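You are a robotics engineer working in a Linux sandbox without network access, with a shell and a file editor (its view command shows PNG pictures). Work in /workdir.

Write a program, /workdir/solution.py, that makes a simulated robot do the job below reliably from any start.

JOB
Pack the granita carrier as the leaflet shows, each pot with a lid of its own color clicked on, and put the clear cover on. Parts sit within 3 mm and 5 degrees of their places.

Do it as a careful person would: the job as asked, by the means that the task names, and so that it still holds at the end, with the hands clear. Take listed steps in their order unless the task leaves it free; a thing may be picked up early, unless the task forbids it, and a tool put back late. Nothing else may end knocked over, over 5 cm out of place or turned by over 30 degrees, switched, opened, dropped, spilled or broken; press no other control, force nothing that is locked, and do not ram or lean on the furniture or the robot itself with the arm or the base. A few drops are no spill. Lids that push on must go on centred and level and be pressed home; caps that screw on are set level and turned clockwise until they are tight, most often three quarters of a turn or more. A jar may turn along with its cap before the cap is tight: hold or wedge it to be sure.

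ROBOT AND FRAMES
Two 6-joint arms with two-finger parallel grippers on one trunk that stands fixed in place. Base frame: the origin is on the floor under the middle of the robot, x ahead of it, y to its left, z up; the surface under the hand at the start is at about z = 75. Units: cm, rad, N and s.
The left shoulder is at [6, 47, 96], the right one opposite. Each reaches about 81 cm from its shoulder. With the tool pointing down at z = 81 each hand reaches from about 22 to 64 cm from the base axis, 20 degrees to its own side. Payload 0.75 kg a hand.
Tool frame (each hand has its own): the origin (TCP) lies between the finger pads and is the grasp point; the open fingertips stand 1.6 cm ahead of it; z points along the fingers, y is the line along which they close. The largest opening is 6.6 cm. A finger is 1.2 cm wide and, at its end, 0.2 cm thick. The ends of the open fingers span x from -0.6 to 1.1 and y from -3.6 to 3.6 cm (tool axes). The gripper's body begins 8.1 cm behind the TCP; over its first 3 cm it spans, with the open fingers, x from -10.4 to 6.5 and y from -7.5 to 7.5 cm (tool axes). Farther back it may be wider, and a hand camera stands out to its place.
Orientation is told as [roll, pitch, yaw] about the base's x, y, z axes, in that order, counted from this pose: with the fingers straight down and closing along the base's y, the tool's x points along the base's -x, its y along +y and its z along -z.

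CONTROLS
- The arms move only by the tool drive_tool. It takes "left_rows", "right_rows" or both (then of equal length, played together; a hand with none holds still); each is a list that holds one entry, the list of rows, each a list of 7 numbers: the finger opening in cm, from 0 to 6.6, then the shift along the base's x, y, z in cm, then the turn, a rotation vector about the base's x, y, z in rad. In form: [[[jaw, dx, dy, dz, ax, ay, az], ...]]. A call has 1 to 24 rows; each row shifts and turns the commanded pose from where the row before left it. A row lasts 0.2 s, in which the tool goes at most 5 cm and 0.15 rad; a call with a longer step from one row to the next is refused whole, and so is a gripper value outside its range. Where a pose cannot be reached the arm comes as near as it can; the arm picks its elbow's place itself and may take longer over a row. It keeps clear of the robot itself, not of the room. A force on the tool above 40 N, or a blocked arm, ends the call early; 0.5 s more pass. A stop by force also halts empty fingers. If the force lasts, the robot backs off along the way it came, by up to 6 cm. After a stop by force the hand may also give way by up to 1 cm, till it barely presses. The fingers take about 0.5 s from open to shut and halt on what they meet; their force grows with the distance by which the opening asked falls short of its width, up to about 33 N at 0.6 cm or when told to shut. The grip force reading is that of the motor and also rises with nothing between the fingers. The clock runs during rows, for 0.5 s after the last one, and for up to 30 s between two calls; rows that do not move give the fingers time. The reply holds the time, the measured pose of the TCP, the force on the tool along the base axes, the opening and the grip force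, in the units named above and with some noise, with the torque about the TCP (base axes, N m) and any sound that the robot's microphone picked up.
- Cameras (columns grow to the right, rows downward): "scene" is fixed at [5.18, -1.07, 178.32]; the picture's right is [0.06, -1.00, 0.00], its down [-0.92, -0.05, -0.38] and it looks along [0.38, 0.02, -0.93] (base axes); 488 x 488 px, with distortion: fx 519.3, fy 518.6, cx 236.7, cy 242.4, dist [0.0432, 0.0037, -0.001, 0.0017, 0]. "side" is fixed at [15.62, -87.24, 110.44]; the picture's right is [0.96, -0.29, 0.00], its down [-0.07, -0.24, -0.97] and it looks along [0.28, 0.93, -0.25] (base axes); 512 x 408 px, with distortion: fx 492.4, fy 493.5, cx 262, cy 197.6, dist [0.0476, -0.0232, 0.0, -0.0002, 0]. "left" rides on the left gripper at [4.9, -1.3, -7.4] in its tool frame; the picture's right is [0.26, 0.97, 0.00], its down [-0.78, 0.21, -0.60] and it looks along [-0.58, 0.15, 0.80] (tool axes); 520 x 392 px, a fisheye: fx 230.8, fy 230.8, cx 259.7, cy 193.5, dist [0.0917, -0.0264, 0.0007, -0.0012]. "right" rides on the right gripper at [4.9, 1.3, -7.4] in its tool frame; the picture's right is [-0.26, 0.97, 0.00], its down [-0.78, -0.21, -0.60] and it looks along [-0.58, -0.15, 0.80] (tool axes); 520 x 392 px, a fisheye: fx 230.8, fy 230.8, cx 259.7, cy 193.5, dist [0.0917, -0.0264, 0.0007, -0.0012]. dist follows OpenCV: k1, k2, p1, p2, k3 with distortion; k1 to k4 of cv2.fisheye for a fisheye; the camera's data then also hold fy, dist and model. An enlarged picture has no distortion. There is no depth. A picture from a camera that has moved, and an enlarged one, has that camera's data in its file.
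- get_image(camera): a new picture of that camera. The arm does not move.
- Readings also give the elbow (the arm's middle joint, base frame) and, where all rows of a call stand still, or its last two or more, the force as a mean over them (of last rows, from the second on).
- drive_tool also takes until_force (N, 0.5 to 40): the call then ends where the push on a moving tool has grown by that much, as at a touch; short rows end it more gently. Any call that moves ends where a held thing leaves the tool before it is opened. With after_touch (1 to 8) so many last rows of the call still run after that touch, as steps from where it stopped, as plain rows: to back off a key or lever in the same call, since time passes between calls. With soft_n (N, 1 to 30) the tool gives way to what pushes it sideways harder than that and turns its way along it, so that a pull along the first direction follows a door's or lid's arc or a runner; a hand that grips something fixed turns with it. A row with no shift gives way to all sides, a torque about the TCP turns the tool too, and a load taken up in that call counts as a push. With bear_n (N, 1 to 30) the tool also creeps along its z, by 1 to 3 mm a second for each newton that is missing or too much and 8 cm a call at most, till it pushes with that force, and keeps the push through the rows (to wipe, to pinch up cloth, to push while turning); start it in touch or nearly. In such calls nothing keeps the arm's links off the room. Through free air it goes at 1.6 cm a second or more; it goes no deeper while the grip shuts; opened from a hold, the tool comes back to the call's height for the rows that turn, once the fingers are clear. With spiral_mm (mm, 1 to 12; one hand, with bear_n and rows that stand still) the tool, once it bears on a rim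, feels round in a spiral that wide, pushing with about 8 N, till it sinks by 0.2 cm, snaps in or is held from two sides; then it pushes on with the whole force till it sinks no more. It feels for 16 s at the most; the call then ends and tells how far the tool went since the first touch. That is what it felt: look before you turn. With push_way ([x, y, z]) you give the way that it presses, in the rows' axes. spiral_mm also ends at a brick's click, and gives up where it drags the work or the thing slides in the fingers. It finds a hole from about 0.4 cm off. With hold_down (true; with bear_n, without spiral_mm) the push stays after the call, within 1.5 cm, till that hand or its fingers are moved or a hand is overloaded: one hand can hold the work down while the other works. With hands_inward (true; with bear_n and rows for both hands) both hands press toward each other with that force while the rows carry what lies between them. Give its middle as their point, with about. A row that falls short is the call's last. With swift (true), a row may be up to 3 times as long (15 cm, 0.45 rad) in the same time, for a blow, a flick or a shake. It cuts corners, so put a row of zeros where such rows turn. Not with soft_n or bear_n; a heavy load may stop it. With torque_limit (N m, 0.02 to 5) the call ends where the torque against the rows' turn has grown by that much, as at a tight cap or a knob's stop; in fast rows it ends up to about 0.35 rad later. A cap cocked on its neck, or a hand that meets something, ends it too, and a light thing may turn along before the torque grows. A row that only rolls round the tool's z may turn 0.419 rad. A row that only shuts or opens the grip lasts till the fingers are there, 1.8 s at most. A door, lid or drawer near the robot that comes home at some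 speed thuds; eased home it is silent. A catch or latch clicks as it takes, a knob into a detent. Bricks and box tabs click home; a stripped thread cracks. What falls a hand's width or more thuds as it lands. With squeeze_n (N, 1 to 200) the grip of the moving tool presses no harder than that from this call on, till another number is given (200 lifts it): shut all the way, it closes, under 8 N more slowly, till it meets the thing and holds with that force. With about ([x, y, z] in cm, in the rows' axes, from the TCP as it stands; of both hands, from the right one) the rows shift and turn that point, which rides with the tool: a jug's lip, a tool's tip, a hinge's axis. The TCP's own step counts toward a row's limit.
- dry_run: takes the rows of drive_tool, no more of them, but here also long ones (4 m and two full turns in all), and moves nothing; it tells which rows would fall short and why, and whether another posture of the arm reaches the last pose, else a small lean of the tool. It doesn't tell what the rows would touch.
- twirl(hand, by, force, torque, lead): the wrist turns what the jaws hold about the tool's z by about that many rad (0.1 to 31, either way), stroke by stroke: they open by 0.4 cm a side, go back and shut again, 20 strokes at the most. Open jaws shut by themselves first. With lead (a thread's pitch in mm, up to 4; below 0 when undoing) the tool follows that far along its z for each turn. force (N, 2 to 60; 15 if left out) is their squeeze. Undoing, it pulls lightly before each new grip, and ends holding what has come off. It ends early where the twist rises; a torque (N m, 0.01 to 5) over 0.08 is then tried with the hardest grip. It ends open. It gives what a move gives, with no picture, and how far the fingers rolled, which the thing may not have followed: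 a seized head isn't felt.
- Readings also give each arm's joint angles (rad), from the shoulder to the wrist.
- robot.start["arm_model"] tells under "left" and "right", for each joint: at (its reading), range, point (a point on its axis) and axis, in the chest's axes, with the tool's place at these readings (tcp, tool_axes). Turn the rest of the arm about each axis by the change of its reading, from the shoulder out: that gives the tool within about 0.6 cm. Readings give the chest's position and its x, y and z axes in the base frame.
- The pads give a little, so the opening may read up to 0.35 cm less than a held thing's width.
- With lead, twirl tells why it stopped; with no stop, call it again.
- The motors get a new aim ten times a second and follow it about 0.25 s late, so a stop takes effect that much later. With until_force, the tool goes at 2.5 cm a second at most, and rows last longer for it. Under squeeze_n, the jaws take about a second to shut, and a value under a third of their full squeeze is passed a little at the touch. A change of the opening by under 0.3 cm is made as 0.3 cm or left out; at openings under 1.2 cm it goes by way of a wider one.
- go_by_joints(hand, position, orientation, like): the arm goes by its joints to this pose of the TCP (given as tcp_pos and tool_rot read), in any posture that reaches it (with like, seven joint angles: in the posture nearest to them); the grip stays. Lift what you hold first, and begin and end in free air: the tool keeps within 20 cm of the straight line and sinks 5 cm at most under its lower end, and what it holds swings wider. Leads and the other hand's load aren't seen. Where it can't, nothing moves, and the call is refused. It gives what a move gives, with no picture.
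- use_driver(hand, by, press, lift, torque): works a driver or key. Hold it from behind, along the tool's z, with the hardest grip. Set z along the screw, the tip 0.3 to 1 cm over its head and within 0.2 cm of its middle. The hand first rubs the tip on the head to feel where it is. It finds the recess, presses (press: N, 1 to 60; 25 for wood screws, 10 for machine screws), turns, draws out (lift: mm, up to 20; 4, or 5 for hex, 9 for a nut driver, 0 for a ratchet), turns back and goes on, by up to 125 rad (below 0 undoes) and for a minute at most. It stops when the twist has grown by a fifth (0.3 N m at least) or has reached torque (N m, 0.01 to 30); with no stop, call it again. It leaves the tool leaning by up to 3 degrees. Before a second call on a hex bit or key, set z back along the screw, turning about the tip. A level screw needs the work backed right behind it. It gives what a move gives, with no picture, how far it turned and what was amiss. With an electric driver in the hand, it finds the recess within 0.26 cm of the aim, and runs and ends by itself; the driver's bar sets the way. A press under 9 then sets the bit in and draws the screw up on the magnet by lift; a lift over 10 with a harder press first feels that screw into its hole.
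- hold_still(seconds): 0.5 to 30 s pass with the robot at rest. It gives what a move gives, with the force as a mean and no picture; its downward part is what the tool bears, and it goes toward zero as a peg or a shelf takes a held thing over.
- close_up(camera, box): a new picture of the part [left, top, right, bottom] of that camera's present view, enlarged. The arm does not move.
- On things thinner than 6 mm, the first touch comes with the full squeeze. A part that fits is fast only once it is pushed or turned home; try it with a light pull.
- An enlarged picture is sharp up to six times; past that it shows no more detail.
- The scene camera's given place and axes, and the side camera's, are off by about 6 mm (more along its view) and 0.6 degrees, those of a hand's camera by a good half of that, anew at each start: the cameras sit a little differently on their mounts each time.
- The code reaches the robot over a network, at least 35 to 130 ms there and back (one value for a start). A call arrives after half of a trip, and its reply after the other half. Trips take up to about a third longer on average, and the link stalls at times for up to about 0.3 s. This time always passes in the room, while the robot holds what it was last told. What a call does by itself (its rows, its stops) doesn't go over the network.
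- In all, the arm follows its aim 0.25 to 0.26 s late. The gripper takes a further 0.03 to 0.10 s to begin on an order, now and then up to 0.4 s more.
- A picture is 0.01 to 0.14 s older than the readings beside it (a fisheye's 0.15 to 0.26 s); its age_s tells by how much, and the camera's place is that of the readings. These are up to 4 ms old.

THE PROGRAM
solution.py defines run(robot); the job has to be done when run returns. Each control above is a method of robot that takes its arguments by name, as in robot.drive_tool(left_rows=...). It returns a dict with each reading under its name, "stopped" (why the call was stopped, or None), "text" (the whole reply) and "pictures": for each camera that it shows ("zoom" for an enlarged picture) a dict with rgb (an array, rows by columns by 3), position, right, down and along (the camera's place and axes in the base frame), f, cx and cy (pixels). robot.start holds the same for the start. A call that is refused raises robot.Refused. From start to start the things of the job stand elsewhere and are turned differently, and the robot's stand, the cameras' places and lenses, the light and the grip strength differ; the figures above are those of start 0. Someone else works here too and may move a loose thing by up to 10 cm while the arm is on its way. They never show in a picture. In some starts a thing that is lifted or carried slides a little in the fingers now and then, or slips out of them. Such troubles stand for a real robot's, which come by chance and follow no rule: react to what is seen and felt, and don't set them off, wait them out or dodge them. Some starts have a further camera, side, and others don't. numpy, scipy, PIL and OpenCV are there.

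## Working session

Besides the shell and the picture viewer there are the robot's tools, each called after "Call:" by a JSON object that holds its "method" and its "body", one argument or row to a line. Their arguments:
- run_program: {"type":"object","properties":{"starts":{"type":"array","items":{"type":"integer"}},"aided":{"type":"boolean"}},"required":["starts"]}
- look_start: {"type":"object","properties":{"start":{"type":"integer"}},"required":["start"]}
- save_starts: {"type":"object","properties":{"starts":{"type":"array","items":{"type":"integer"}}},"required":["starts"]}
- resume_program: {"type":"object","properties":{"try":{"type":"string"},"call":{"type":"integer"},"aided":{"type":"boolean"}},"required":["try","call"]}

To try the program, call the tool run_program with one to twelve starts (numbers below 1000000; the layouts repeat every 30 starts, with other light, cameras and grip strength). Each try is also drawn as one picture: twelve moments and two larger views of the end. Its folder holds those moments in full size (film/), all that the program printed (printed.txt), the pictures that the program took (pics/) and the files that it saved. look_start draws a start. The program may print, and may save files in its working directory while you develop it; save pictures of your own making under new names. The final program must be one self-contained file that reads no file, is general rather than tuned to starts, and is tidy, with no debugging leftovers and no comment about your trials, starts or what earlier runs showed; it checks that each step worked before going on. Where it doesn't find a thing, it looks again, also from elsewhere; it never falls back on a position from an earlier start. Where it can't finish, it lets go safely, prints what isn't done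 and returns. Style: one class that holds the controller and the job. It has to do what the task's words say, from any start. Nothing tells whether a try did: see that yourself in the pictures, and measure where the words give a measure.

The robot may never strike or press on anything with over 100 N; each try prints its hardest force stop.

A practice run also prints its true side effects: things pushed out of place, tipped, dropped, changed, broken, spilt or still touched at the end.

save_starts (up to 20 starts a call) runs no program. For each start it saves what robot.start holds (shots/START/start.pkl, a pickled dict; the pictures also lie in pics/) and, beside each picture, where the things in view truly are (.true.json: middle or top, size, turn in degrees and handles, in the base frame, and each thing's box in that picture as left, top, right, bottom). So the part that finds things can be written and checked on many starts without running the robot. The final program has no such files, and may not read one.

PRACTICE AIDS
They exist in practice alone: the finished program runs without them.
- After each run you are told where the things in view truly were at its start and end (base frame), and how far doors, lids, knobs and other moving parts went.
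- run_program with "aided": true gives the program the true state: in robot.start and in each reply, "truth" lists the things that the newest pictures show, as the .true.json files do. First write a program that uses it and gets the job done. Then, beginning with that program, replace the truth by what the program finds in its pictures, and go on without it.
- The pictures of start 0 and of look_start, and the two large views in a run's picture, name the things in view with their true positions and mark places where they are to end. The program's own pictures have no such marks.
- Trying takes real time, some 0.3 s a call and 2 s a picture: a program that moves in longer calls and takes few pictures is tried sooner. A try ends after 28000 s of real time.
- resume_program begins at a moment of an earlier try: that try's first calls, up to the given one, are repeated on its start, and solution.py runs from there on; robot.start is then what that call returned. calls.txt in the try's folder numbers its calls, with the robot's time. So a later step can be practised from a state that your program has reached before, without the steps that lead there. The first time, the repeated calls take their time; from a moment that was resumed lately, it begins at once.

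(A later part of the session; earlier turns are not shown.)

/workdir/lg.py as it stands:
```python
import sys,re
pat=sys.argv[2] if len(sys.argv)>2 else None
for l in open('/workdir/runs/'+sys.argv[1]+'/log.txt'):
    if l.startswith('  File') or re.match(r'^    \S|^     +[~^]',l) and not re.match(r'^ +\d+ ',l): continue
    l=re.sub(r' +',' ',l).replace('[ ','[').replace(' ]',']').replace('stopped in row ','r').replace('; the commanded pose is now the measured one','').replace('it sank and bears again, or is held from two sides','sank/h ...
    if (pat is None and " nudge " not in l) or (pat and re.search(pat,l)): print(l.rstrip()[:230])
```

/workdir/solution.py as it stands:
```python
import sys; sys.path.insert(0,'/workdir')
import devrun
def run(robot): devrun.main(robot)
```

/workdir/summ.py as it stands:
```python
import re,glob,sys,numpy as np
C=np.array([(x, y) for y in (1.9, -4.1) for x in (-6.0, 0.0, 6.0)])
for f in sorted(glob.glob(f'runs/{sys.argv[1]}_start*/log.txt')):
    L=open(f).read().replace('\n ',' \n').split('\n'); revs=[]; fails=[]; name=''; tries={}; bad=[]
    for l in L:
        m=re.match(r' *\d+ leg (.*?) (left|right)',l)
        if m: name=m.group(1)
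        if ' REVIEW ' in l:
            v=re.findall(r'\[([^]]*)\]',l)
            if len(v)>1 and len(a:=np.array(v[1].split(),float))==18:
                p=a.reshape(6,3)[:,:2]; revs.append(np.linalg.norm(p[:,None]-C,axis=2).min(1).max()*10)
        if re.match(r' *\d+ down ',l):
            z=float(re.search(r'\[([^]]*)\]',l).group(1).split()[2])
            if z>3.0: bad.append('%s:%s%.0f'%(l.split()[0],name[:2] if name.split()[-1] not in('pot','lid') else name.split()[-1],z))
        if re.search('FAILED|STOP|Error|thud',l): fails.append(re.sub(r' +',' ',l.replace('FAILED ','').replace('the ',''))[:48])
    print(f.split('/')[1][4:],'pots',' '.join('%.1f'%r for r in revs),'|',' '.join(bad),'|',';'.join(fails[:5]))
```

Call:
{"method": "run_program", "body": {
  "starts": [127,133,134,135,136,137,138,139,140,141,142,143]
}}

```text
start 127: the program ran to its end; ended at 1782 s after 1053 calls; force stops 0; side effects: none; picture: runs/051_start127/film.png
truly, at the start (base frame, cm): carrier base middle [49.0, -15.4, 77.1], turned -91.0 degrees; long divider middle [36.9, -13.0, 77.8], turned -90.0 degrees; short divider middle [32.1, -6.4, 77.8], turned -90.0 degrees; freezer pack middle [27.3, -19.7, 78.1], turned 84.0 degrees; short divider middle [32.1, -19.6, 77.8], turned -90.0 degrees; freezer pack middle [54.2, -32.8, 78.1], turned -2.0 degrees; spoon packet middle [39.6, -32.6, 77.8], turned -9.0 degrees; granita pot middle [50.2, 13.7, 77.7], turned -115.0 degrees; granita pot middle [58.7, 6.9, 77.7], turned -127.0 degrees; granita pot middle [76.4, 25.3, 77.7], turned 163.0 degrees; granita pot middle [48.8, 5.4, 77.7], turned -88.0 degrees; granita pot middle [47.8, 23.8, 77.7], turned -79.0 degrees; granita pot middle [67.0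, 13.1, 77.7], turned 63.0 degrees; carrier cover middle [42.7, -46.7, 79.3], turned 4.0 degrees; pot lid middle [40.5, 23.5, 75.8], turned -90.0 degrees; pot lid middle [32.8, 6.2, 75.8], turned -103.0 degrees
truly, at the end (base frame, cm): carrier base middle [48.8, -15.5, 77.1], turned -91.0 degrees; long divider middle [47.7, -15.5, 77.6], turned -90.0 degrees; short divider middle [47.7, -18.5, 77.6], turned 179.0 degrees; freezer pack middle [48.0, -5.3, 79.1], turned -1.0 degrees; short divider middle [47.7, -12.4, 77.6], turned 179.0 degrees; freezer pack middle [47.8, -25.7, 79.1], turned 0.0 degrees; spoon packet middle [54.8, -15.6, 78.8], turned 90.0 degrees; granita pot middle [50.8, -9.5, 78.7], turned -146.0 degrees; granita pot middle [44.6, -21.5, 78.7], turned 153.0 degrees; granita pot middle [44.8, -9.5, 78.7], turned -108.0 degrees; granita pot middle [50.6, -21.7, 78.7], turned -178.0 degrees; granita pot middle [44.8, -15.5, 78.7], turned 141.0 degrees; granita pot middle [50.6, -15.6, 78.7], turned 13.0 degrees; carrier cover middle [48.8, -15.6, 82.5], turned 89.0 degrees; pot lid middle [50.8, -9.5, 81.7], turned -121.0 degrees; pot lid middle [44.6, -21.5, 81.7], turned 147.0 degrees

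start 133: the program ran to its end; ended at 1513 s after 966 calls; force stops 0; side effects: none; picture: runs/051_start133/film.png
truly, at the start (base frame, cm): carrier base middle [51.3, -3.9, 77.1], turned -94.0 degrees; long divider middle [36.7, -2.2, 77.8], turned -90.0 degrees; short divider middle [31.8, 4.4, 77.8], turned -90.0 degrees; freezer pack middle [36.0, -25.8, 78.1], turned 62.0 degrees; short divider middle [31.9, -8.8, 77.8], turned -90.0 degrees; freezer pack middle [59.9, -24.5, 78.1], turned 175.0 degrees; spoon packet middle [33.5, -40.6, 77.8], turned -82.0 degrees; granita pot middle [50.7, 26.9, 77.7], turned 87.0 degrees; granita pot middle [60.1, 28.8, 77.7], turned 127.0 degrees; granita pot middle [63.3, 38.9, 77.7], turned 11.0 degrees; granita pot middle [53.2, 15.4, 77.7], turned -79.0 degrees; granita pot middle [54.1, 39.8, 77.7], turned -118.0 degrees; granita pot middle [61.0, 16.4, 77.7], turned 57.0 degrees; carrier cover middle [55.4, -37.1, 79.3], turned 3.0 degrees; pot lid middle [39.2, 37.6, 75.8], turned 30.0 degrees; pot lid middle [31.8, 17.2, 75.8], turned 82.0 degrees
truly, at the end (base frame, cm): carrier base middle [51.3, -3.9, 77.1], turned -94.0 degrees; long divider middle [50.2, -3.9, 77.6], turned -94.0 degrees; short divider middle [50.1, -6.8, 77.6], turned 176.0 degrees; freezer pack middle [49.6, -14.0, 79.1], turned -4.0 degrees; short divider middle [50.4, -0.9, 77.6], turned -4.0 degrees; freezer pack middle [50.8, 6.3, 79.1], turned 176.0 degrees; spoon packet middle [57.3, -4.4, 78.8], turned -95.0 degrees; granita pot middle [53.6, 1.9, 78.7], turned -27.0 degrees; granita pot middle [53.1, -4.0, 78.7], turned 63.0 degrees; granita pot middle [52.9, -10.0, 78.7], turned 39.0 degrees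; granita pot middle [47.6, 2.5, 78.7], turned -162.0 degrees; granita pot middle [47.2, -3.6, 78.7], turned 158.0 degrees; granita pot middle [46.8, -9.7, 78.7], turned 3.0 degrees; carrier cover middle [51.4, -3.9, 82.5], turned 86.0 degrees; pot lid middle [47.2, -3.6, 81.7], turned -84.0 degrees; pot lid middle [46.8, -9.7, 81.7], turned -12.0 degrees

start 134: the program ran to its end; ended at 1496 s after 962 calls; force stops 0; side effects: none; picture: runs/051_start134/film.png
truly, at the start (base frame, cm): carrier base middle [51.0, -3.0, 77.1], turned -90.0 degrees; long divider middle [36.7, -6.3, 77.8], turned -90.0 degrees; short divider middle [31.9, 0.3, 77.8], turned -90.0 degrees; freezer pack middle [27.4, -20.9, 78.1], turned 91.0 degrees; short divider middle [31.9, -12.9, 77.8], turned -90.0 degrees; freezer pack middle [55.0, -19.1, 78.1], turned 180.0 degrees; spoon packet middle [28.7, -35.7, 77.8], turned 59.0 degrees; granita pot middle [48.5, 21.5, 77.7], turned -94.0 degrees; granita pot middle [58.2, 15.5, 77.7], turned -107.0 degrees; granita pot middle [71.4, 21.5, 77.7], turned -35.0 degrees; granita pot middle [49.7, 14.2, 77.7], turned -111.0 degrees; granita pot middle [54.8, 37.6, 77.7], turned -100.0 degrees; granita pot middle [51.7, 28.8, 77.7], turned -68.0 degrees; carrier cover middle [48.6, -31.9, 79.3], turned 3.0 degrees; pot lid middle [67.8, 31.2, 75.8], turned -159.0 degrees; pot lid middle [36.9, 11.9, 75.8], turned -106.0 degrees
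truly, at the end (base frame, cm): carrier base middle [51.0, -3.0, 77.1], turned -90.0 degrees; long divider middle [49.9, -3.0, 77.6], turned -90.0 degrees; short divider middle [50.0, -6.0, 77.6], turned -180.0 degrees; freezer pack middle [50.1, 7.2, 79.1], turned -180.0 degrees; short divider middle [49.9, 0.0, 77.6], turned 0.0 degrees; freezer pack middle [49.9, -13.2, 79.1], turned 179.0 degrees; spoon packet middle [57.1, -3.1, 78.8], turned -90.0 degrees; granita pot middle [53.0, 3.0, 78.7], turned 177.0 degrees; granita pot middle [46.9, -9.1, 78.7], turned -98.0 degrees; granita pot middle [47.0, 3.1, 78.7], turned -24.0 degrees; granita pot middle [53.0, -9.0, 78.7], turned -132.0 degrees; granita pot middle [47.0, -3.0, 78.7], turned -90.0 degrees; granita pot middle [53.0, -2.8, 78.7], turned -138.0 degrees; carrier cover middle [51.0, -3.1, 82.5], turned 90.0 degrees; pot lid middle [47.0, -3.0, 81.7], turned 151.0 degrees; pot lid middle [46.9, -9.1, 81.7], turned -37.0 degrees

start 135: the program ran to its end; ended at 1692 s after 1048 calls; force stops 0; side effects: none; picture: runs/051_start135/film.png
truly, at the start (base frame, cm): carrier base middle [53.9, -5.4, 77.1], turned -94.0 degrees; long divider middle [37.3, -4.7, 77.8], turned -99.0 degrees; short divider middle [33.7, 2.6, 77.8], turned -99.0 degrees; freezer pack middle [43.1, -23.0, 78.1], turned -3.0 degrees; short divider middle [31.5, -10.5, 77.8], turned -99.0 degrees; freezer pack middle [58.4, -22.1, 78.1], turned 3.0 degrees; spoon packet middle [29.6, -32.0, 77.8], turned -109.0 degrees; granita pot middle [70.4, 31.5, 77.7], turned -17.0 degrees; granita pot middle [60.5, 18.4, 77.7], turned -172.0 degrees; granita pot middle [60.9, 32.2, 77.7], turned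 -141.0 degrees; granita pot middle [53.2, 12.1, 77.7], turned -84.0 degrees; granita pot middle [40.6, 24.0, 77.7], turned -50.0 degrees; granita pot middle [58.0, 25.0, 77.7], turned -90.0 degrees; carrier cover middle [48.0, -36.5, 79.3], turned 168.0 degrees; pot lid middle [39.1, 40.2, 75.8], turned 0.0 degrees; pot lid middle [32.6, 18.5, 75.8], turned 10.0 degrees
truly, at the end (base frame, cm): carrier base middle [53.8, -5.5, 77.1], turned -94.0 degrees; long divider middle [52.7, -5.4, 77.6], turned -94.0 degrees; short divider middle [52.5, -8.4, 77.6], turned 176.0 degrees; freezer pack middle [53.6, 4.7, 79.1], turned 176.0 degrees; short divider middle [53.0, -2.4, 77.6], turned -4.0 degrees; freezer pack middle [52.1, -15.5, 79.1], turned -4.0 degrees; spoon packet middle [59.8, -5.8, 78.8], turned 86.0 degrees; granita pot middle [49.8, -5.1, 78.7], turned -63.0 degrees; granita pot middle [49.4, -11.1, 78.7], turned 114.0 degrees; granita pot middle [50.3, 0.8, 78.7], turned 173.0 degrees; granita pot middle [55.4, -11.6, 78.7], turned -100.0 degrees; granita pot middle [56.3, 0.3, 78.7], turned -56.0 degrees; granita pot middle [55.8, -5.7, 78.7], turned -95.0 degrees; carrier cover middle [54.0, -5.4, 82.5], turned 86.0 degrees; pot lid middle [49.8, -5.1, 81.7], turned 45.0 degrees; pot lid middle [55.8, -5.7, 81.7], turned 25.0 degrees

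start 136: the program ran to its end; ended at 1859 s after 1114 calls; force stops 0; side effects: none; picture: runs/051_start136/film.png
truly, at the start (base frame, cm): carrier base middle [57.9, -8.9, 77.1], turned -89.0 degrees; long divider middle [42.9, -8.5, 77.8], turned -91.0 degrees; short divider middle [38.2, -1.8, 77.8], turned -91.0 degrees; freezer pack middle [37.9, -26.7, 78.1], turned -25.0 degrees; short divider middle [37.9, -15.0, 77.8], turned -91.0 degrees; freezer pack middle [62.2, -28.2, 78.1], turned 4.0 degrees; spoon packet middle [35.3, -38.3, 77.8], turned -97.0 degrees; granita pot middle [54.5, 21.9, 77.7], turned 117.0 degrees; granita pot middle [60.9, 9.6, 77.7], turned -136.0 degrees; granita pot middle [70.2, 31.9, 77.7], turned -36.0 degrees; granita pot middle [69.3, 19.7, 77.7], turned -179.0 degrees; granita pot middle [59.9, 30.1, 77.7], turned -102.0 degrees; granita pot middle [52.9, 8.9, 77.7], turned -75.0 degrees; carrier cover middle [51.8, -41.6, 79.3], turned -4.0 degrees; pot lid middle [51.8, 34.6, 75.8], turned -67.0 degrees; pot lid middle [37.7, 11.6, 75.8], turned -94.0 degrees
truly, at the end (base frame, cm): carrier base middle [57.9, -8.9, 77.1], turned -89.0 degrees; long divider middle [56.9, -8.9, 77.6], turned -89.0 degrees; short divider middle [56.9, -11.9, 77.6], turned -178.0 degrees; freezer pack middle [56.7, 1.4, 79.1], turned 1.0 degrees; short divider middle [56.8, -5.8, 77.6], turned -179.0 degrees; freezer pack middle [57.3, -19.0, 79.1], turned 1.0 degrees; spoon packet middle [64.0, -8.7, 78.8], turned -89.0 degrees; granita pot middle [53.8, -9.1, 78.7], turned 97.0 degrees; granita pot middle [59.8, -8.9, 78.7], turned -157.0 degrees; granita pot middle [60.1, -14.9, 78.7], turned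 -75.0 degrees; granita pot middle [53.7, -2.9, 78.7], turned 93.0 degrees; granita pot middle [59.7, -2.8, 78.7], turned -150.0 degrees; granita pot middle [54.0, -15.0, 78.7], turned 118.0 degrees; carrier cover middle [58.0, -8.8, 82.5], turned 91.0 degrees; pot lid middle [59.7, -2.8, 81.7], turned -68.0 degrees; pot lid middle [54.0, -15.0, 81.7], turned -106.0 degrees

start 137: the program ran to its end; ended at 1429 s after 940 calls; force stops 0; side effects: none; picture: runs/051_start137/film.png
truly, at the start (base frame, cm): carrier base middle [51.9, -0.6, 77.1], turned -94.0 degrees; long divider middle [36.3, -8.7, 77.8], turned -90.0 degrees; short divider middle [31.6, -2.1, 77.8], turned -90.0 degrees; freezer pack middle [27.3, -21.6, 78.1], turned -91.0 degrees; short divider middle [31.5, -15.3, 77.8], turned -90.0 degrees; freezer pack middle [68.0, -22.5, 78.1], turned 19.0 degrees; spoon packet middle [32.8, -38.3, 77.8], turned 126.0 degrees; granita pot middle [48.4, 24.9, 77.7], turned -38.0 degrees; granita pot middle [59.6, 17.7, 77.7], turned -93.0 degrees; granita pot middle [59.9, 37.6, 77.7], turned -144.0 degrees; granita pot middle [45.5, 17.0, 77.7], turned -90.0 degrees; granita pot middle [49.1, 37.3, 77.7], turned -30.0 degrees; granita pot middle [75.5, 32.2, 77.7], turned 7.0 degrees; carrier cover middle [53.4, -36.5, 79.3], turned -4.0 degrees; pot lid middle [62.8, 25.7, 75.8], turned 0.0 degrees; pot lid middle [33.3, 15.5, 75.8], turned -147.0 degrees
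truly, at the end (base frame, cm): carrier base middle [51.9, -0.5, 77.1], turned -94.0 degrees; long divider middle [50.8, -0.5, 77.6], turned -94.0 degrees; short divider middle [50.6, -3.5, 77.6], turned 177.0 degrees; freezer pack middle [51.5, 9.6, 79.1], turned -3.0 degrees; short divider middle [51.0, 2.6, 77.6], turned -4.0 degrees; freezer pack middle [50.3, -10.6, 79.1], turned -4.0 degrees; spoon packet middle [57.9, -1.0, 78.8], turned -94.0 degrees; granita pot middle [54.2, 5.4, 78.7], turned -40.0 degrees; granita pot middle [53.8, -0.7, 78.7], turned -86.0 degrees; granita pot middle [53.3, -6.7, 78.7], turned -117.0 degrees; granita pot middle [48.2, 5.7, 78.7], turned -172.0 degrees; granita pot middle [47.7, -0.2, 78.7], turned -9.0 degrees; granita pot middle [47.3, -6.3, 78.7], turned -50.0 degrees; carrier cover middle [52.0, -0.5, 82.5], turned 86.0 degrees; pot lid middle [54.2, 5.4, 81.7], turned -25.0 degrees; pot lid middle [53.8, -0.7, 81.7], turned -73.0 degrees

start 138: the program ran to its end; ended at 1706 s after 1112 calls; force stops 0; side effects: none; picture: runs/051_start138/film.png
truly, at the start (base frame, cm): carrier base middle [49.2, -5.8, 77.1], turned 89.0 degrees; long divider middle [37.2, -1.2, 77.8], turned -88.0 degrees; short divider middle [32.2, 5.2, 77.8], turned -88.0 degrees; freezer pack middle [39.9, -21.3, 78.1], turned -2.0 degrees; short divider middle [32.7, -8.0, 77.8], turned -88.0 degrees; freezer pack middle [54.4, -22.0, 78.1], turned 3.0 degrees; spoon packet middle [28.4, -39.3, 77.8], turned -89.0 degrees; granita pot middle [49.5, 25.0, 77.7], turned -90.0 degrees; granita pot middle [61.6, 15.2, 77.7], turned -92.0 degrees; granita pot middle [57.0, 39.7, 77.7], turned 172.0 degrees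; granita pot middle [52.5, 14.4, 77.7], turned -62.0 degrees; granita pot middle [47.2, 40.4, 77.7], turned 55.0 degrees; granita pot middle [62.7, 23.0, 77.7], turned -101.0 degrees; carrier cover middle [47.9, -35.6, 79.3], turned 8.0 degrees; pot lid middle [74.9, 24.7, 75.8], turned 166.0 degrees; pot lid middle [39.1, 34.4, 75.8], turned 100.0 degrees
truly, at the end (base frame, cm): carrier base middle [49.2, -5.8, 77.1], turned 89.0 degrees; long divider middle [50.3, -5.8, 77.6], turned -91.0 degrees; short divider middle [50.3, -8.8, 77.6], turned 179.0 degrees; freezer pack middle [50.5, 4.3, 79.1], turned -1.0 degrees; short divider middle [50.4, -2.8, 77.6], turned 179.0 degrees; freezer pack middle [50.3, -16.0, 79.1], turned -1.0 degrees; spoon packet middle [43.3, -5.7, 78.8], turned -91.0 degrees; granita pot middle [47.3, -11.8, 78.7], turned -25.0 degrees; granita pot middle [53.5, 0.1, 78.7], turned -111.0 degrees; granita pot middle [47.4, 0.2, 78.7], turned 41.0 degrees; granita pot middle [53.2, -11.9, 78.7], turned -79.0 degrees; granita pot middle [53.4, -5.8, 78.7], turned 94.0 degrees; granita pot middle [47.4, -5.7, 78.7], turned -52.0 degrees; carrier cover middle [49.2, -5.9, 82.5], turned 89.0 degrees; pot lid middle [53.4, -5.8, 81.7], turned 137.0 degrees; pot lid middle [53.5, 0.1, 81.7], turned 117.0 degrees

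start 139: the program ran to its end; ended at 1482 s after 908 calls; force stops 0; side effects: none; picture: runs/051_start139/film.png
truly, at the start (base frame, cm): carrier base middle [53.8, -1.8, 77.1], turned -82.0 degrees; long divider middle [35.6, -3.0, 77.8], turned -91.0 degrees; short divider middle [30.9, 3.7, 77.8], turned -91.0 degrees; freezer pack middle [52.4, -18.4, 78.1], turned -177.0 degrees; short divider middle [30.8, -9.5, 77.8], turned -91.0 degrees; freezer pack middle [54.7, -24.5, 78.1], turned 0.0 degrees; spoon packet middle [30.6, -35.4, 77.8], turned 112.0 degrees; granita pot middle [59.4, 23.6, 77.7], turned 124.0 degrees; granita pot middle [58.5, 16.4, 77.7], turned -92.0 degrees; granita pot middle [56.4, 34.7, 77.7], turned -87.0 degrees; granita pot middle [49.5, 16.5, 77.7], turned -90.0 degrees; granita pot middle [40.7, 25.1, 77.7], turned -76.0 degrees; granita pot middle [67.5, 23.9, 77.7], turned -101.0 degrees; carrier cover middle [49.2, -36.4, 79.3], turned -3.0 degrees; pot lid middle [63.9, 39.6, 75.8], turned -8.0 degrees; pot lid middle [49.5, 24.1, 75.8], turned 35.0 degrees
truly, at the end (base frame, cm): carrier base middle [53.8, -1.8, 77.1], turned -82.0 degrees; long divider middle [52.7, -1.9, 77.6], turned -82.0 degrees; short divider middle [53.1, -4.8, 77.6], turned -172.0 degrees; freezer pack middle [54.2, -12.0, 79.1], turned -172.0 degrees; short divider middle [52.3, 1.1, 77.6], turned -172.0 degrees; freezer pack middle [51.5, 8.1, 79.1], turned -172.0 degrees; spoon packet middle [59.8, -0.9, 78.8], turned 98.0 degrees; granita pot middle [49.7, -2.4, 78.7], turned 83.0 degrees; granita pot middle [50.5, -8.2, 78.7], turned -45.0 degrees; granita pot middle [56.5, -7.4, 78.7], turned -29.0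 degrees; granita pot middle [49.0, 3.6, 78.7], turned -152.0 degrees; granita pot middle [54.8, 4.5, 78.7], turned -169.0 degrees; granita pot middle [55.7, -1.4, 78.7], turned -93.0 degrees; carrier cover middle [53.9, -1.7, 82.5], turned 98.0 degrees; pot lid middle [49.7, -2.4, 81.7], turned -10.0 degrees; pot lid middle [50.5, -8.2, 81.7], turned -57.0 degrees

start 140: the program ran to its end; ended at 1277 s after 840 calls; force stops 0; side effects: none; picture: runs/051_start140/film.png
truly, at the start (base frame, cm): carrier base middle [51.0, 2.0, 77.1], turned -90.0 degrees; long divider middle [34.3, 2.7, 77.8], turned -82.0 degrees; short divider middle [28.6, 8.6, 77.8], turned -82.0 degrees; freezer pack middle [41.1, -15.5, 78.1], turned -22.0 degrees; short divider middle [30.5, -4.5, 77.8], turned -82.0 degrees; freezer pack middle [54.4, -13.6, 78.1], turned -4.0 degrees; spoon packet middle [31.2, -19.8, 77.8], turned -81.0 degrees; granita pot middle [53.4, 28.0, 77.7], turned -91.0 degrees; granita pot middle [62.0, 22.9, 77.7], turned 52.0 degrees; granita pot middle [68.3, 43.6, 77.7], turned 116.0 degrees; granita pot middle [51.1, 20.2, 77.7], turned -73.0 degrees; granita pot middle [66.2, 33.5, 77.7], turned -16.0 degrees; granita pot middle [57.7, 38.2, 77.7], turned -146.0 degrees; carrier cover middle [50.0, -30.3, 79.3], turned -5.0 degrees; pot lid middle [48.6, 37.6, 75.8], turned -174.0 degrees; pot lid middle [32.7, 21.9, 75.8], turned -82.0 degrees
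truly, at the end (base frame, cm): carrier base middle [51.0, 2.0, 77.1], turned -90.0 degrees; long divider middle [49.9, 2.0, 77.6], turned -90.0 degrees; short divider middle [50.0, -1.0, 77.6], turned -180.0 degrees; freezer pack middle [50.0, 12.1, 79.1], turned 180.0 degrees; short divider middle [49.9, 4.9, 77.6], turned 0.0 degrees; freezer pack middle [50.0, -8.2, 79.1], turned 1.0 degrees; spoon packet middle [57.1, 2.1, 78.8], turned -90.0 degrees; granita pot middle [47.0, 2.0, 78.7], turned -81.0 degrees; granita pot middle [46.9, -4.0, 78.7], turned 42.0 degrees; granita pot middle [53.0, -3.9, 78.7], turned 96.0 degrees; granita pot middle [46.9, 8.0, 78.7], turned -121.0 degrees; granita pot middle [52.9, 8.0, 78.7], turned -96.0 degrees; granita pot middle [53.0, 2.0, 78.7], turned -136.0 degrees; carrier cover middle [51.1, 1.9, 82.5], turned 90.0 degrees; pot lid middle [52.9, 8.0, 81.7], turned -174.0 degrees; pot lid middle [46.9, -4.0, 81.7], turned -21.0 degrees

start 141: the program ran to its end; ended at 1437 s after 936 calls; force stops 0; side effects: none; picture: runs/051_start141/film.png
truly, at the start (base frame, cm): carrier base middle [52.4, -0.5, 77.1], turned -90.0 degrees; long divider middle [32.6, -2.1, 77.8], turned -91.0 degrees; short divider middle [28.0, 4.6, 77.8], turned -91.0 degrees; freezer pack middle [33.5, -21.0, 78.1], turned 11.0 degrees; short divider middle [27.7, -8.5, 77.8], turned -91.0 degrees; freezer pack middle [50.5, -18.2, 78.1], turned 2.0 degrees; spoon packet middle [28.8, -39.7, 77.8], turned -72.0 degrees; granita pot middle [49.4, 25.3, 77.7], turned -40.0 degrees; granita pot middle [62.9, 17.7, 77.7], turned 93.0 degrees; granita pot middle [57.4, 40.5, 77.7], turned 95.0 degrees; granita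 pot middle [50.7, 16.8, 77.7], turned -89.0 degrees; granita pot middle [72.7, 36.1, 77.7], turned 122.0 degrees; granita pot middle [58.6, 28.9, 77.7], turned -8.0 degrees; carrier cover middle [47.5, -37.6, 79.3], turned -1.0 degrees; pot lid middle [49.2, 39.6, 75.8], turned -56.0 degrees; pot lid middle [32.0, 19.5, 75.8], turned -71.0 degrees
truly, at the end (base frame, cm): carrier base middle [45.5, -2.0, 77.1], turned -89.0 degrees; long divider middle [44.4, -2.0, 77.6], turned -89.0 degrees; short divider middle [44.4, -5.0, 77.6], turned -179.0 degrees; freezer pack middle [44.6, -12.1, 79.1], turned 0.0 degrees; short divider middle [44.4, 1.0, 77.6], turned 1.0 degrees; freezer pack middle [44.1, 8.2, 79.1], turned 1.0 degrees; spoon packet middle [51.5, -1.9, 78.8], turned 90.0 degrees; granita pot middle [41.5, -2.0, 78.7], turned -89.0 degrees; granita pot middle [41.5, -8.0, 78.7], turned 74.0 degrees; granita pot middle [41.5, 4.1, 78.7], turned 35.0 degrees; granita pot middle [47.6, -8.0, 78.7], turned -59.0 degrees; granita pot middle [47.4, 4.1, 78.7], turned 73.0 degrees; granita pot middle [47.4, -1.9, 78.7], turned 12.0 degrees; carrier cover middle [45.7, -1.9, 82.5], turned 91.0 degrees; pot lid middle [47.4, 4.1, 81.7], turned -55.0 degrees; pot lid middle [41.5, -8.0, 81.7], turned -10.0 degrees

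start 142: the program ran to its end; ended at 1429 s after 942 calls; force stops 0; side effects: none; picture: runs/051_start142/film.png
truly, at the start (base frame, cm): carrier base middle [50.2, -0.7, 77.1], turned -88.0 degrees; long divider middle [35.3, 2.8, 77.8], turned -78.0 degrees; short divider middle [29.2, 8.2, 77.8], turned -78.0 degrees; freezer pack middle [34.8, -19.2, 78.1], turned -174.0 degrees; short divider middle [32.0, -4.7, 77.8], turned -78.0 degrees; freezer pack middle [54.6, -19.0, 78.1], turned -18.0 degrees; spoon packet middle [31.3, -30.0, 77.8], turned -101.0 degrees; granita pot middle [49.8, 33.0, 77.7], turned 11.0 degrees; granita pot middle [57.0, 21.0, 77.7], turned -123.0 degrees; granita pot middle [76.8, 32.5, 77.7], turned -160.0 degrees; granita pot middle [48.2, 23.2, 77.7], turned -76.0 degrees; granita pot middle [60.9, 42.9, 77.7], turned -31.0 degrees; granita pot middle [58.7, 34.8, 77.7], turned -55.0 degrees; carrier cover middle [50.6, -32.5, 79.3], turned -176.0 degrees; pot lid middle [47.1, 43.6, 75.8], turned 180.0 degrees; pot lid middle [30.0, 22.0, 75.8], turned -83.0 degrees
truly, at the end (base frame, cm): carrier base middle [50.1, -0.7, 77.1], turned -87.0 degrees; long divider middle [49.0, -0.7, 77.6], turned -87.0 degrees; short divider middle [49.1, -3.7, 77.6], turned -177.0 degrees; freezer pack middle [49.6, -10.8, 79.1], turned -178.0 degrees; short divider middle [48.8, 2.3, 77.6], turned 3.0 degrees; freezer pack middle [48.7, 9.4, 79.1], turned -177.0 degrees; spoon packet middle [56.2, -0.5, 78.8], turned -87.0 degrees; granita pot middle [51.8, 5.5, 78.7], turned 4.0 degrees; granita pot middle [46.2, -6.7, 78.7], turned -99.0 degrees; granita pot middle [45.8, 5.1, 78.7], turned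 95.0 degrees; granita pot middle [52.3, -6.6, 78.7], turned -162.0 degrees; granita pot middle [46.0, -0.8, 78.7], turned -27.0 degrees; granita pot middle [51.9, -0.6, 78.7], turned -46.0 degrees; carrier cover middle [50.2, -0.6, 82.5], turned -87.0 degrees; pot lid middle [46.0, -0.8, 81.7], turned -166.0 degrees; pot lid middle [46.2, -6.7, 81.7], turned 11.0 degrees

start 143: the program ran to its end; ended at 1349 s after 902 calls; force stops 0; side effects: none; picture: runs/051_start143/film.png
truly, at the start (base frame, cm): carrier base middle [52.7, -0.9, 77.1], turned -92.0 degrees; long divider middle [36.9, -4.7, 77.8], turned -98.0 degrees; short divider middle [33.0, 2.5, 77.8], turned -98.0 degrees; freezer pack middle [50.8, -18.0, 78.1], turned -1.0 degrees; short divider middle [31.2, -10.6, 77.8], turned -98.0 degrees; freezer pack middle [46.4, -23.4, 78.1], turned 21.0 degrees; spoon packet middle [31.0, -36.2, 77.8], turned 102.0 degrees; granita pot middle [49.4, 24.5, 77.7], turned -86.0 degrees; granita pot middle [60.5, 17.4, 77.7], turned 73.0 degrees; granita pot middle [47.9, 35.1, 77.7], turned -156.0 degrees; granita pot middle [50.1, 17.2, 77.7], turned -93.0 degrees; granita pot middle [58.1, 37.7, 77.7], turned -147.0 degrees; granita pot middle [58.0, 27.4, 77.7], turned -52.0 degrees; carrier cover middle [49.9, -37.0, 79.3], turned 1.0 degrees; pot lid middle [39.2, 34.6, 75.8], turned -86.0 degrees; pot lid middle [30.9, 14.3, 75.8], turned -94.0 degrees
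truly, at the end (base frame, cm): carrier base middle [52.7, -0.9, 77.1], turned -92.0 degrees; long divider middle [51.6, -0.8, 77.6], turned -92.0 degrees; short divider middle [51.5, -3.8, 77.6], turned 178.0 degrees; freezer pack middle [52.0, 9.3, 79.1], turned 178.0 degrees; short divider middle [51.7, 2.1, 77.6], turned -2.0 degrees; freezer pack middle [51.4, -10.9, 79.1], turned -2.0 degrees; spoon packet middle [58.8, -1.1, 78.8], turned 88.0 degrees; granita pot middle [48.7, -0.8, 78.7], turned -148.0 degrees; granita pot middle [48.4, -6.8, 78.7], turned 79.0 degrees; granita pot middle [54.4, -7.0, 78.7], turned -119.0 degrees; granita pot middle [48.9, 5.2, 78.7], turned -95.0 degrees; granita pot middle [54.8, 5.1, 78.7], turned -169.0 degrees; granita pot middle [54.7, -1.0, 78.7], turned -32.0 degrees; carrier cover middle [52.8, -0.9, 82.5], turned 88.0 degrees; pot lid middle [48.7, -0.8, 81.7], turned -48.0 degrees; pot lid middle [48.4, -6.8, 81.7], turned -16.0 degrees
```

```bash
cd /workdir; python3 summ.py 051 | cut -c1-330; python3 lg.py 051_start141 'draw|seek carrier|FAILED' | cut -c1-150; python3 t67.py 051 | cut -c1-150 | grep "seek\|sight"; python3 build.py good_051.py; wc good_051.py
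```

```text
start127 pots 1.4 1.3 | 122:lo12 236:sh15 | 
start133 pots 1.6 1.5 |  | 
start134 pots 0.6 1.6 1.5 |  | 
start135 pots 1.2 1.0 |  | 
start136 pots 3.1 1.4 |  | 405 red lid seems to have been moved 
start137 pots 1.3 1.1 | 122:lo8 | 258 STOP stopped in row 6 (right hand): held thi;260 freezer pack has slipped out ;588 green lid is not where it was 
start138 pots 1.3 2.2 1.0 |  | 840 red lid is not where it was 
start139 pots 1.3 1.3 |  | 
start140 pots 1.6 1.5 |  | 
start141 pots 1.5 1.4 | 232:sh17 |  66 carrier has moved 
start142 pots 2.0 1.5 | 223:sh16 | 
start143 pots 2.3 1.1 |  | 384 green pot is not where it was 
 12 seek carrier False 0.94 [51.09 -0.2] -89.59
 66 FAILED the carrier has moved
 76 seek carrier False 0.93 [44.39 -1.6] -88.76
 132 seek carrier False 0.93 [45.58 -1.77] -89.38
seek carrier 30 med 0.94 0.56(138:845) 0.62(137:593) 0.80(143:389) 0.84(127:12) 0.84(127:67)
seek cover 25 med 0.95 0.81(127:17) 0.81(127:72) 0.89(137:17) 0.89(137:72) 0.91(136:73)
seek leaflet 25 med 0.99 0.98(133:14) 0.98(133:68) 0.98(138:14) 0.98(138:70) 0.98(142:14)
seek lid 153 med 0.94 0.64(135:84) 0.70(135:29) 0.72(143:30) 0.80(142:30) 0.82(142:86)
seek pack 51 med 0.8 0.61(135:70) 0.64(135:15) 0.65(140:16) 0.67(138:15) 0.67(138:71)
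seek packet 25 med 0.91 0.71(127:18) 0.73(127:73) 0.81(142:75) 0.82(135:73) 0.82(142:18)
seek pot 151 med 0.86 0.68(140:25) 0.70(136:79) 0.71(136:24) 0.72(138:79) 0.72(140:80)
seek rack 25 med 0.9 0.81(135:68) 0.82(135:13) 0.84(137:13) 0.86(137:68) 0.88(134:70)
sighting 182 med 0.95 0.19(141:45) 0.28(141:47) 0.72(138:41) 0.73(136:40) 0.76(141:105)
kw white; kw black; kw blue; kw teal; kw wood; kw red; kw green; kw yellow; kw indexing; kw return_index; kw return_index; kw keepdims; kw order; kw keepdims; kw loss; kw f_scale; kw max_nfev; kw squeeze_n; kw squeeze_n; kw squeeze_n; kw initial; kw order; kw borderMode; kw position; kw orientation; kw squeeze_n; kw keepdims; 
lines 1914 long []
 1914 12073 99742 good_051.py
```

```bash
cd /workdir && python3 build.py solution.py && wc -l solution.py && diff -q solution.py good_051.py; grep -nE "debug|note\(|show\(|# dev|open\(|pickle|truth|start [0-9]|trial|run [0-9]" solution.py | head -20; python3 -c "import solution; print('ok')"
```

```text
kw white; kw black; kw blue; kw teal; kw wood; kw red; kw green; kw yellow; kw indexing; kw return_index; kw return_index; kw keepdims; kw order; kw keepdims; kw loss; kw f_scale; kw max_nfev; kw squeeze_n; kw squeeze_n; kw squeeze_n; kw initial; kw order; kw borderMode; kw position; kw orientation; kw squeeze_n; kw keepdims; 
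lines 1914 long []
1914 solution.py
ok
```

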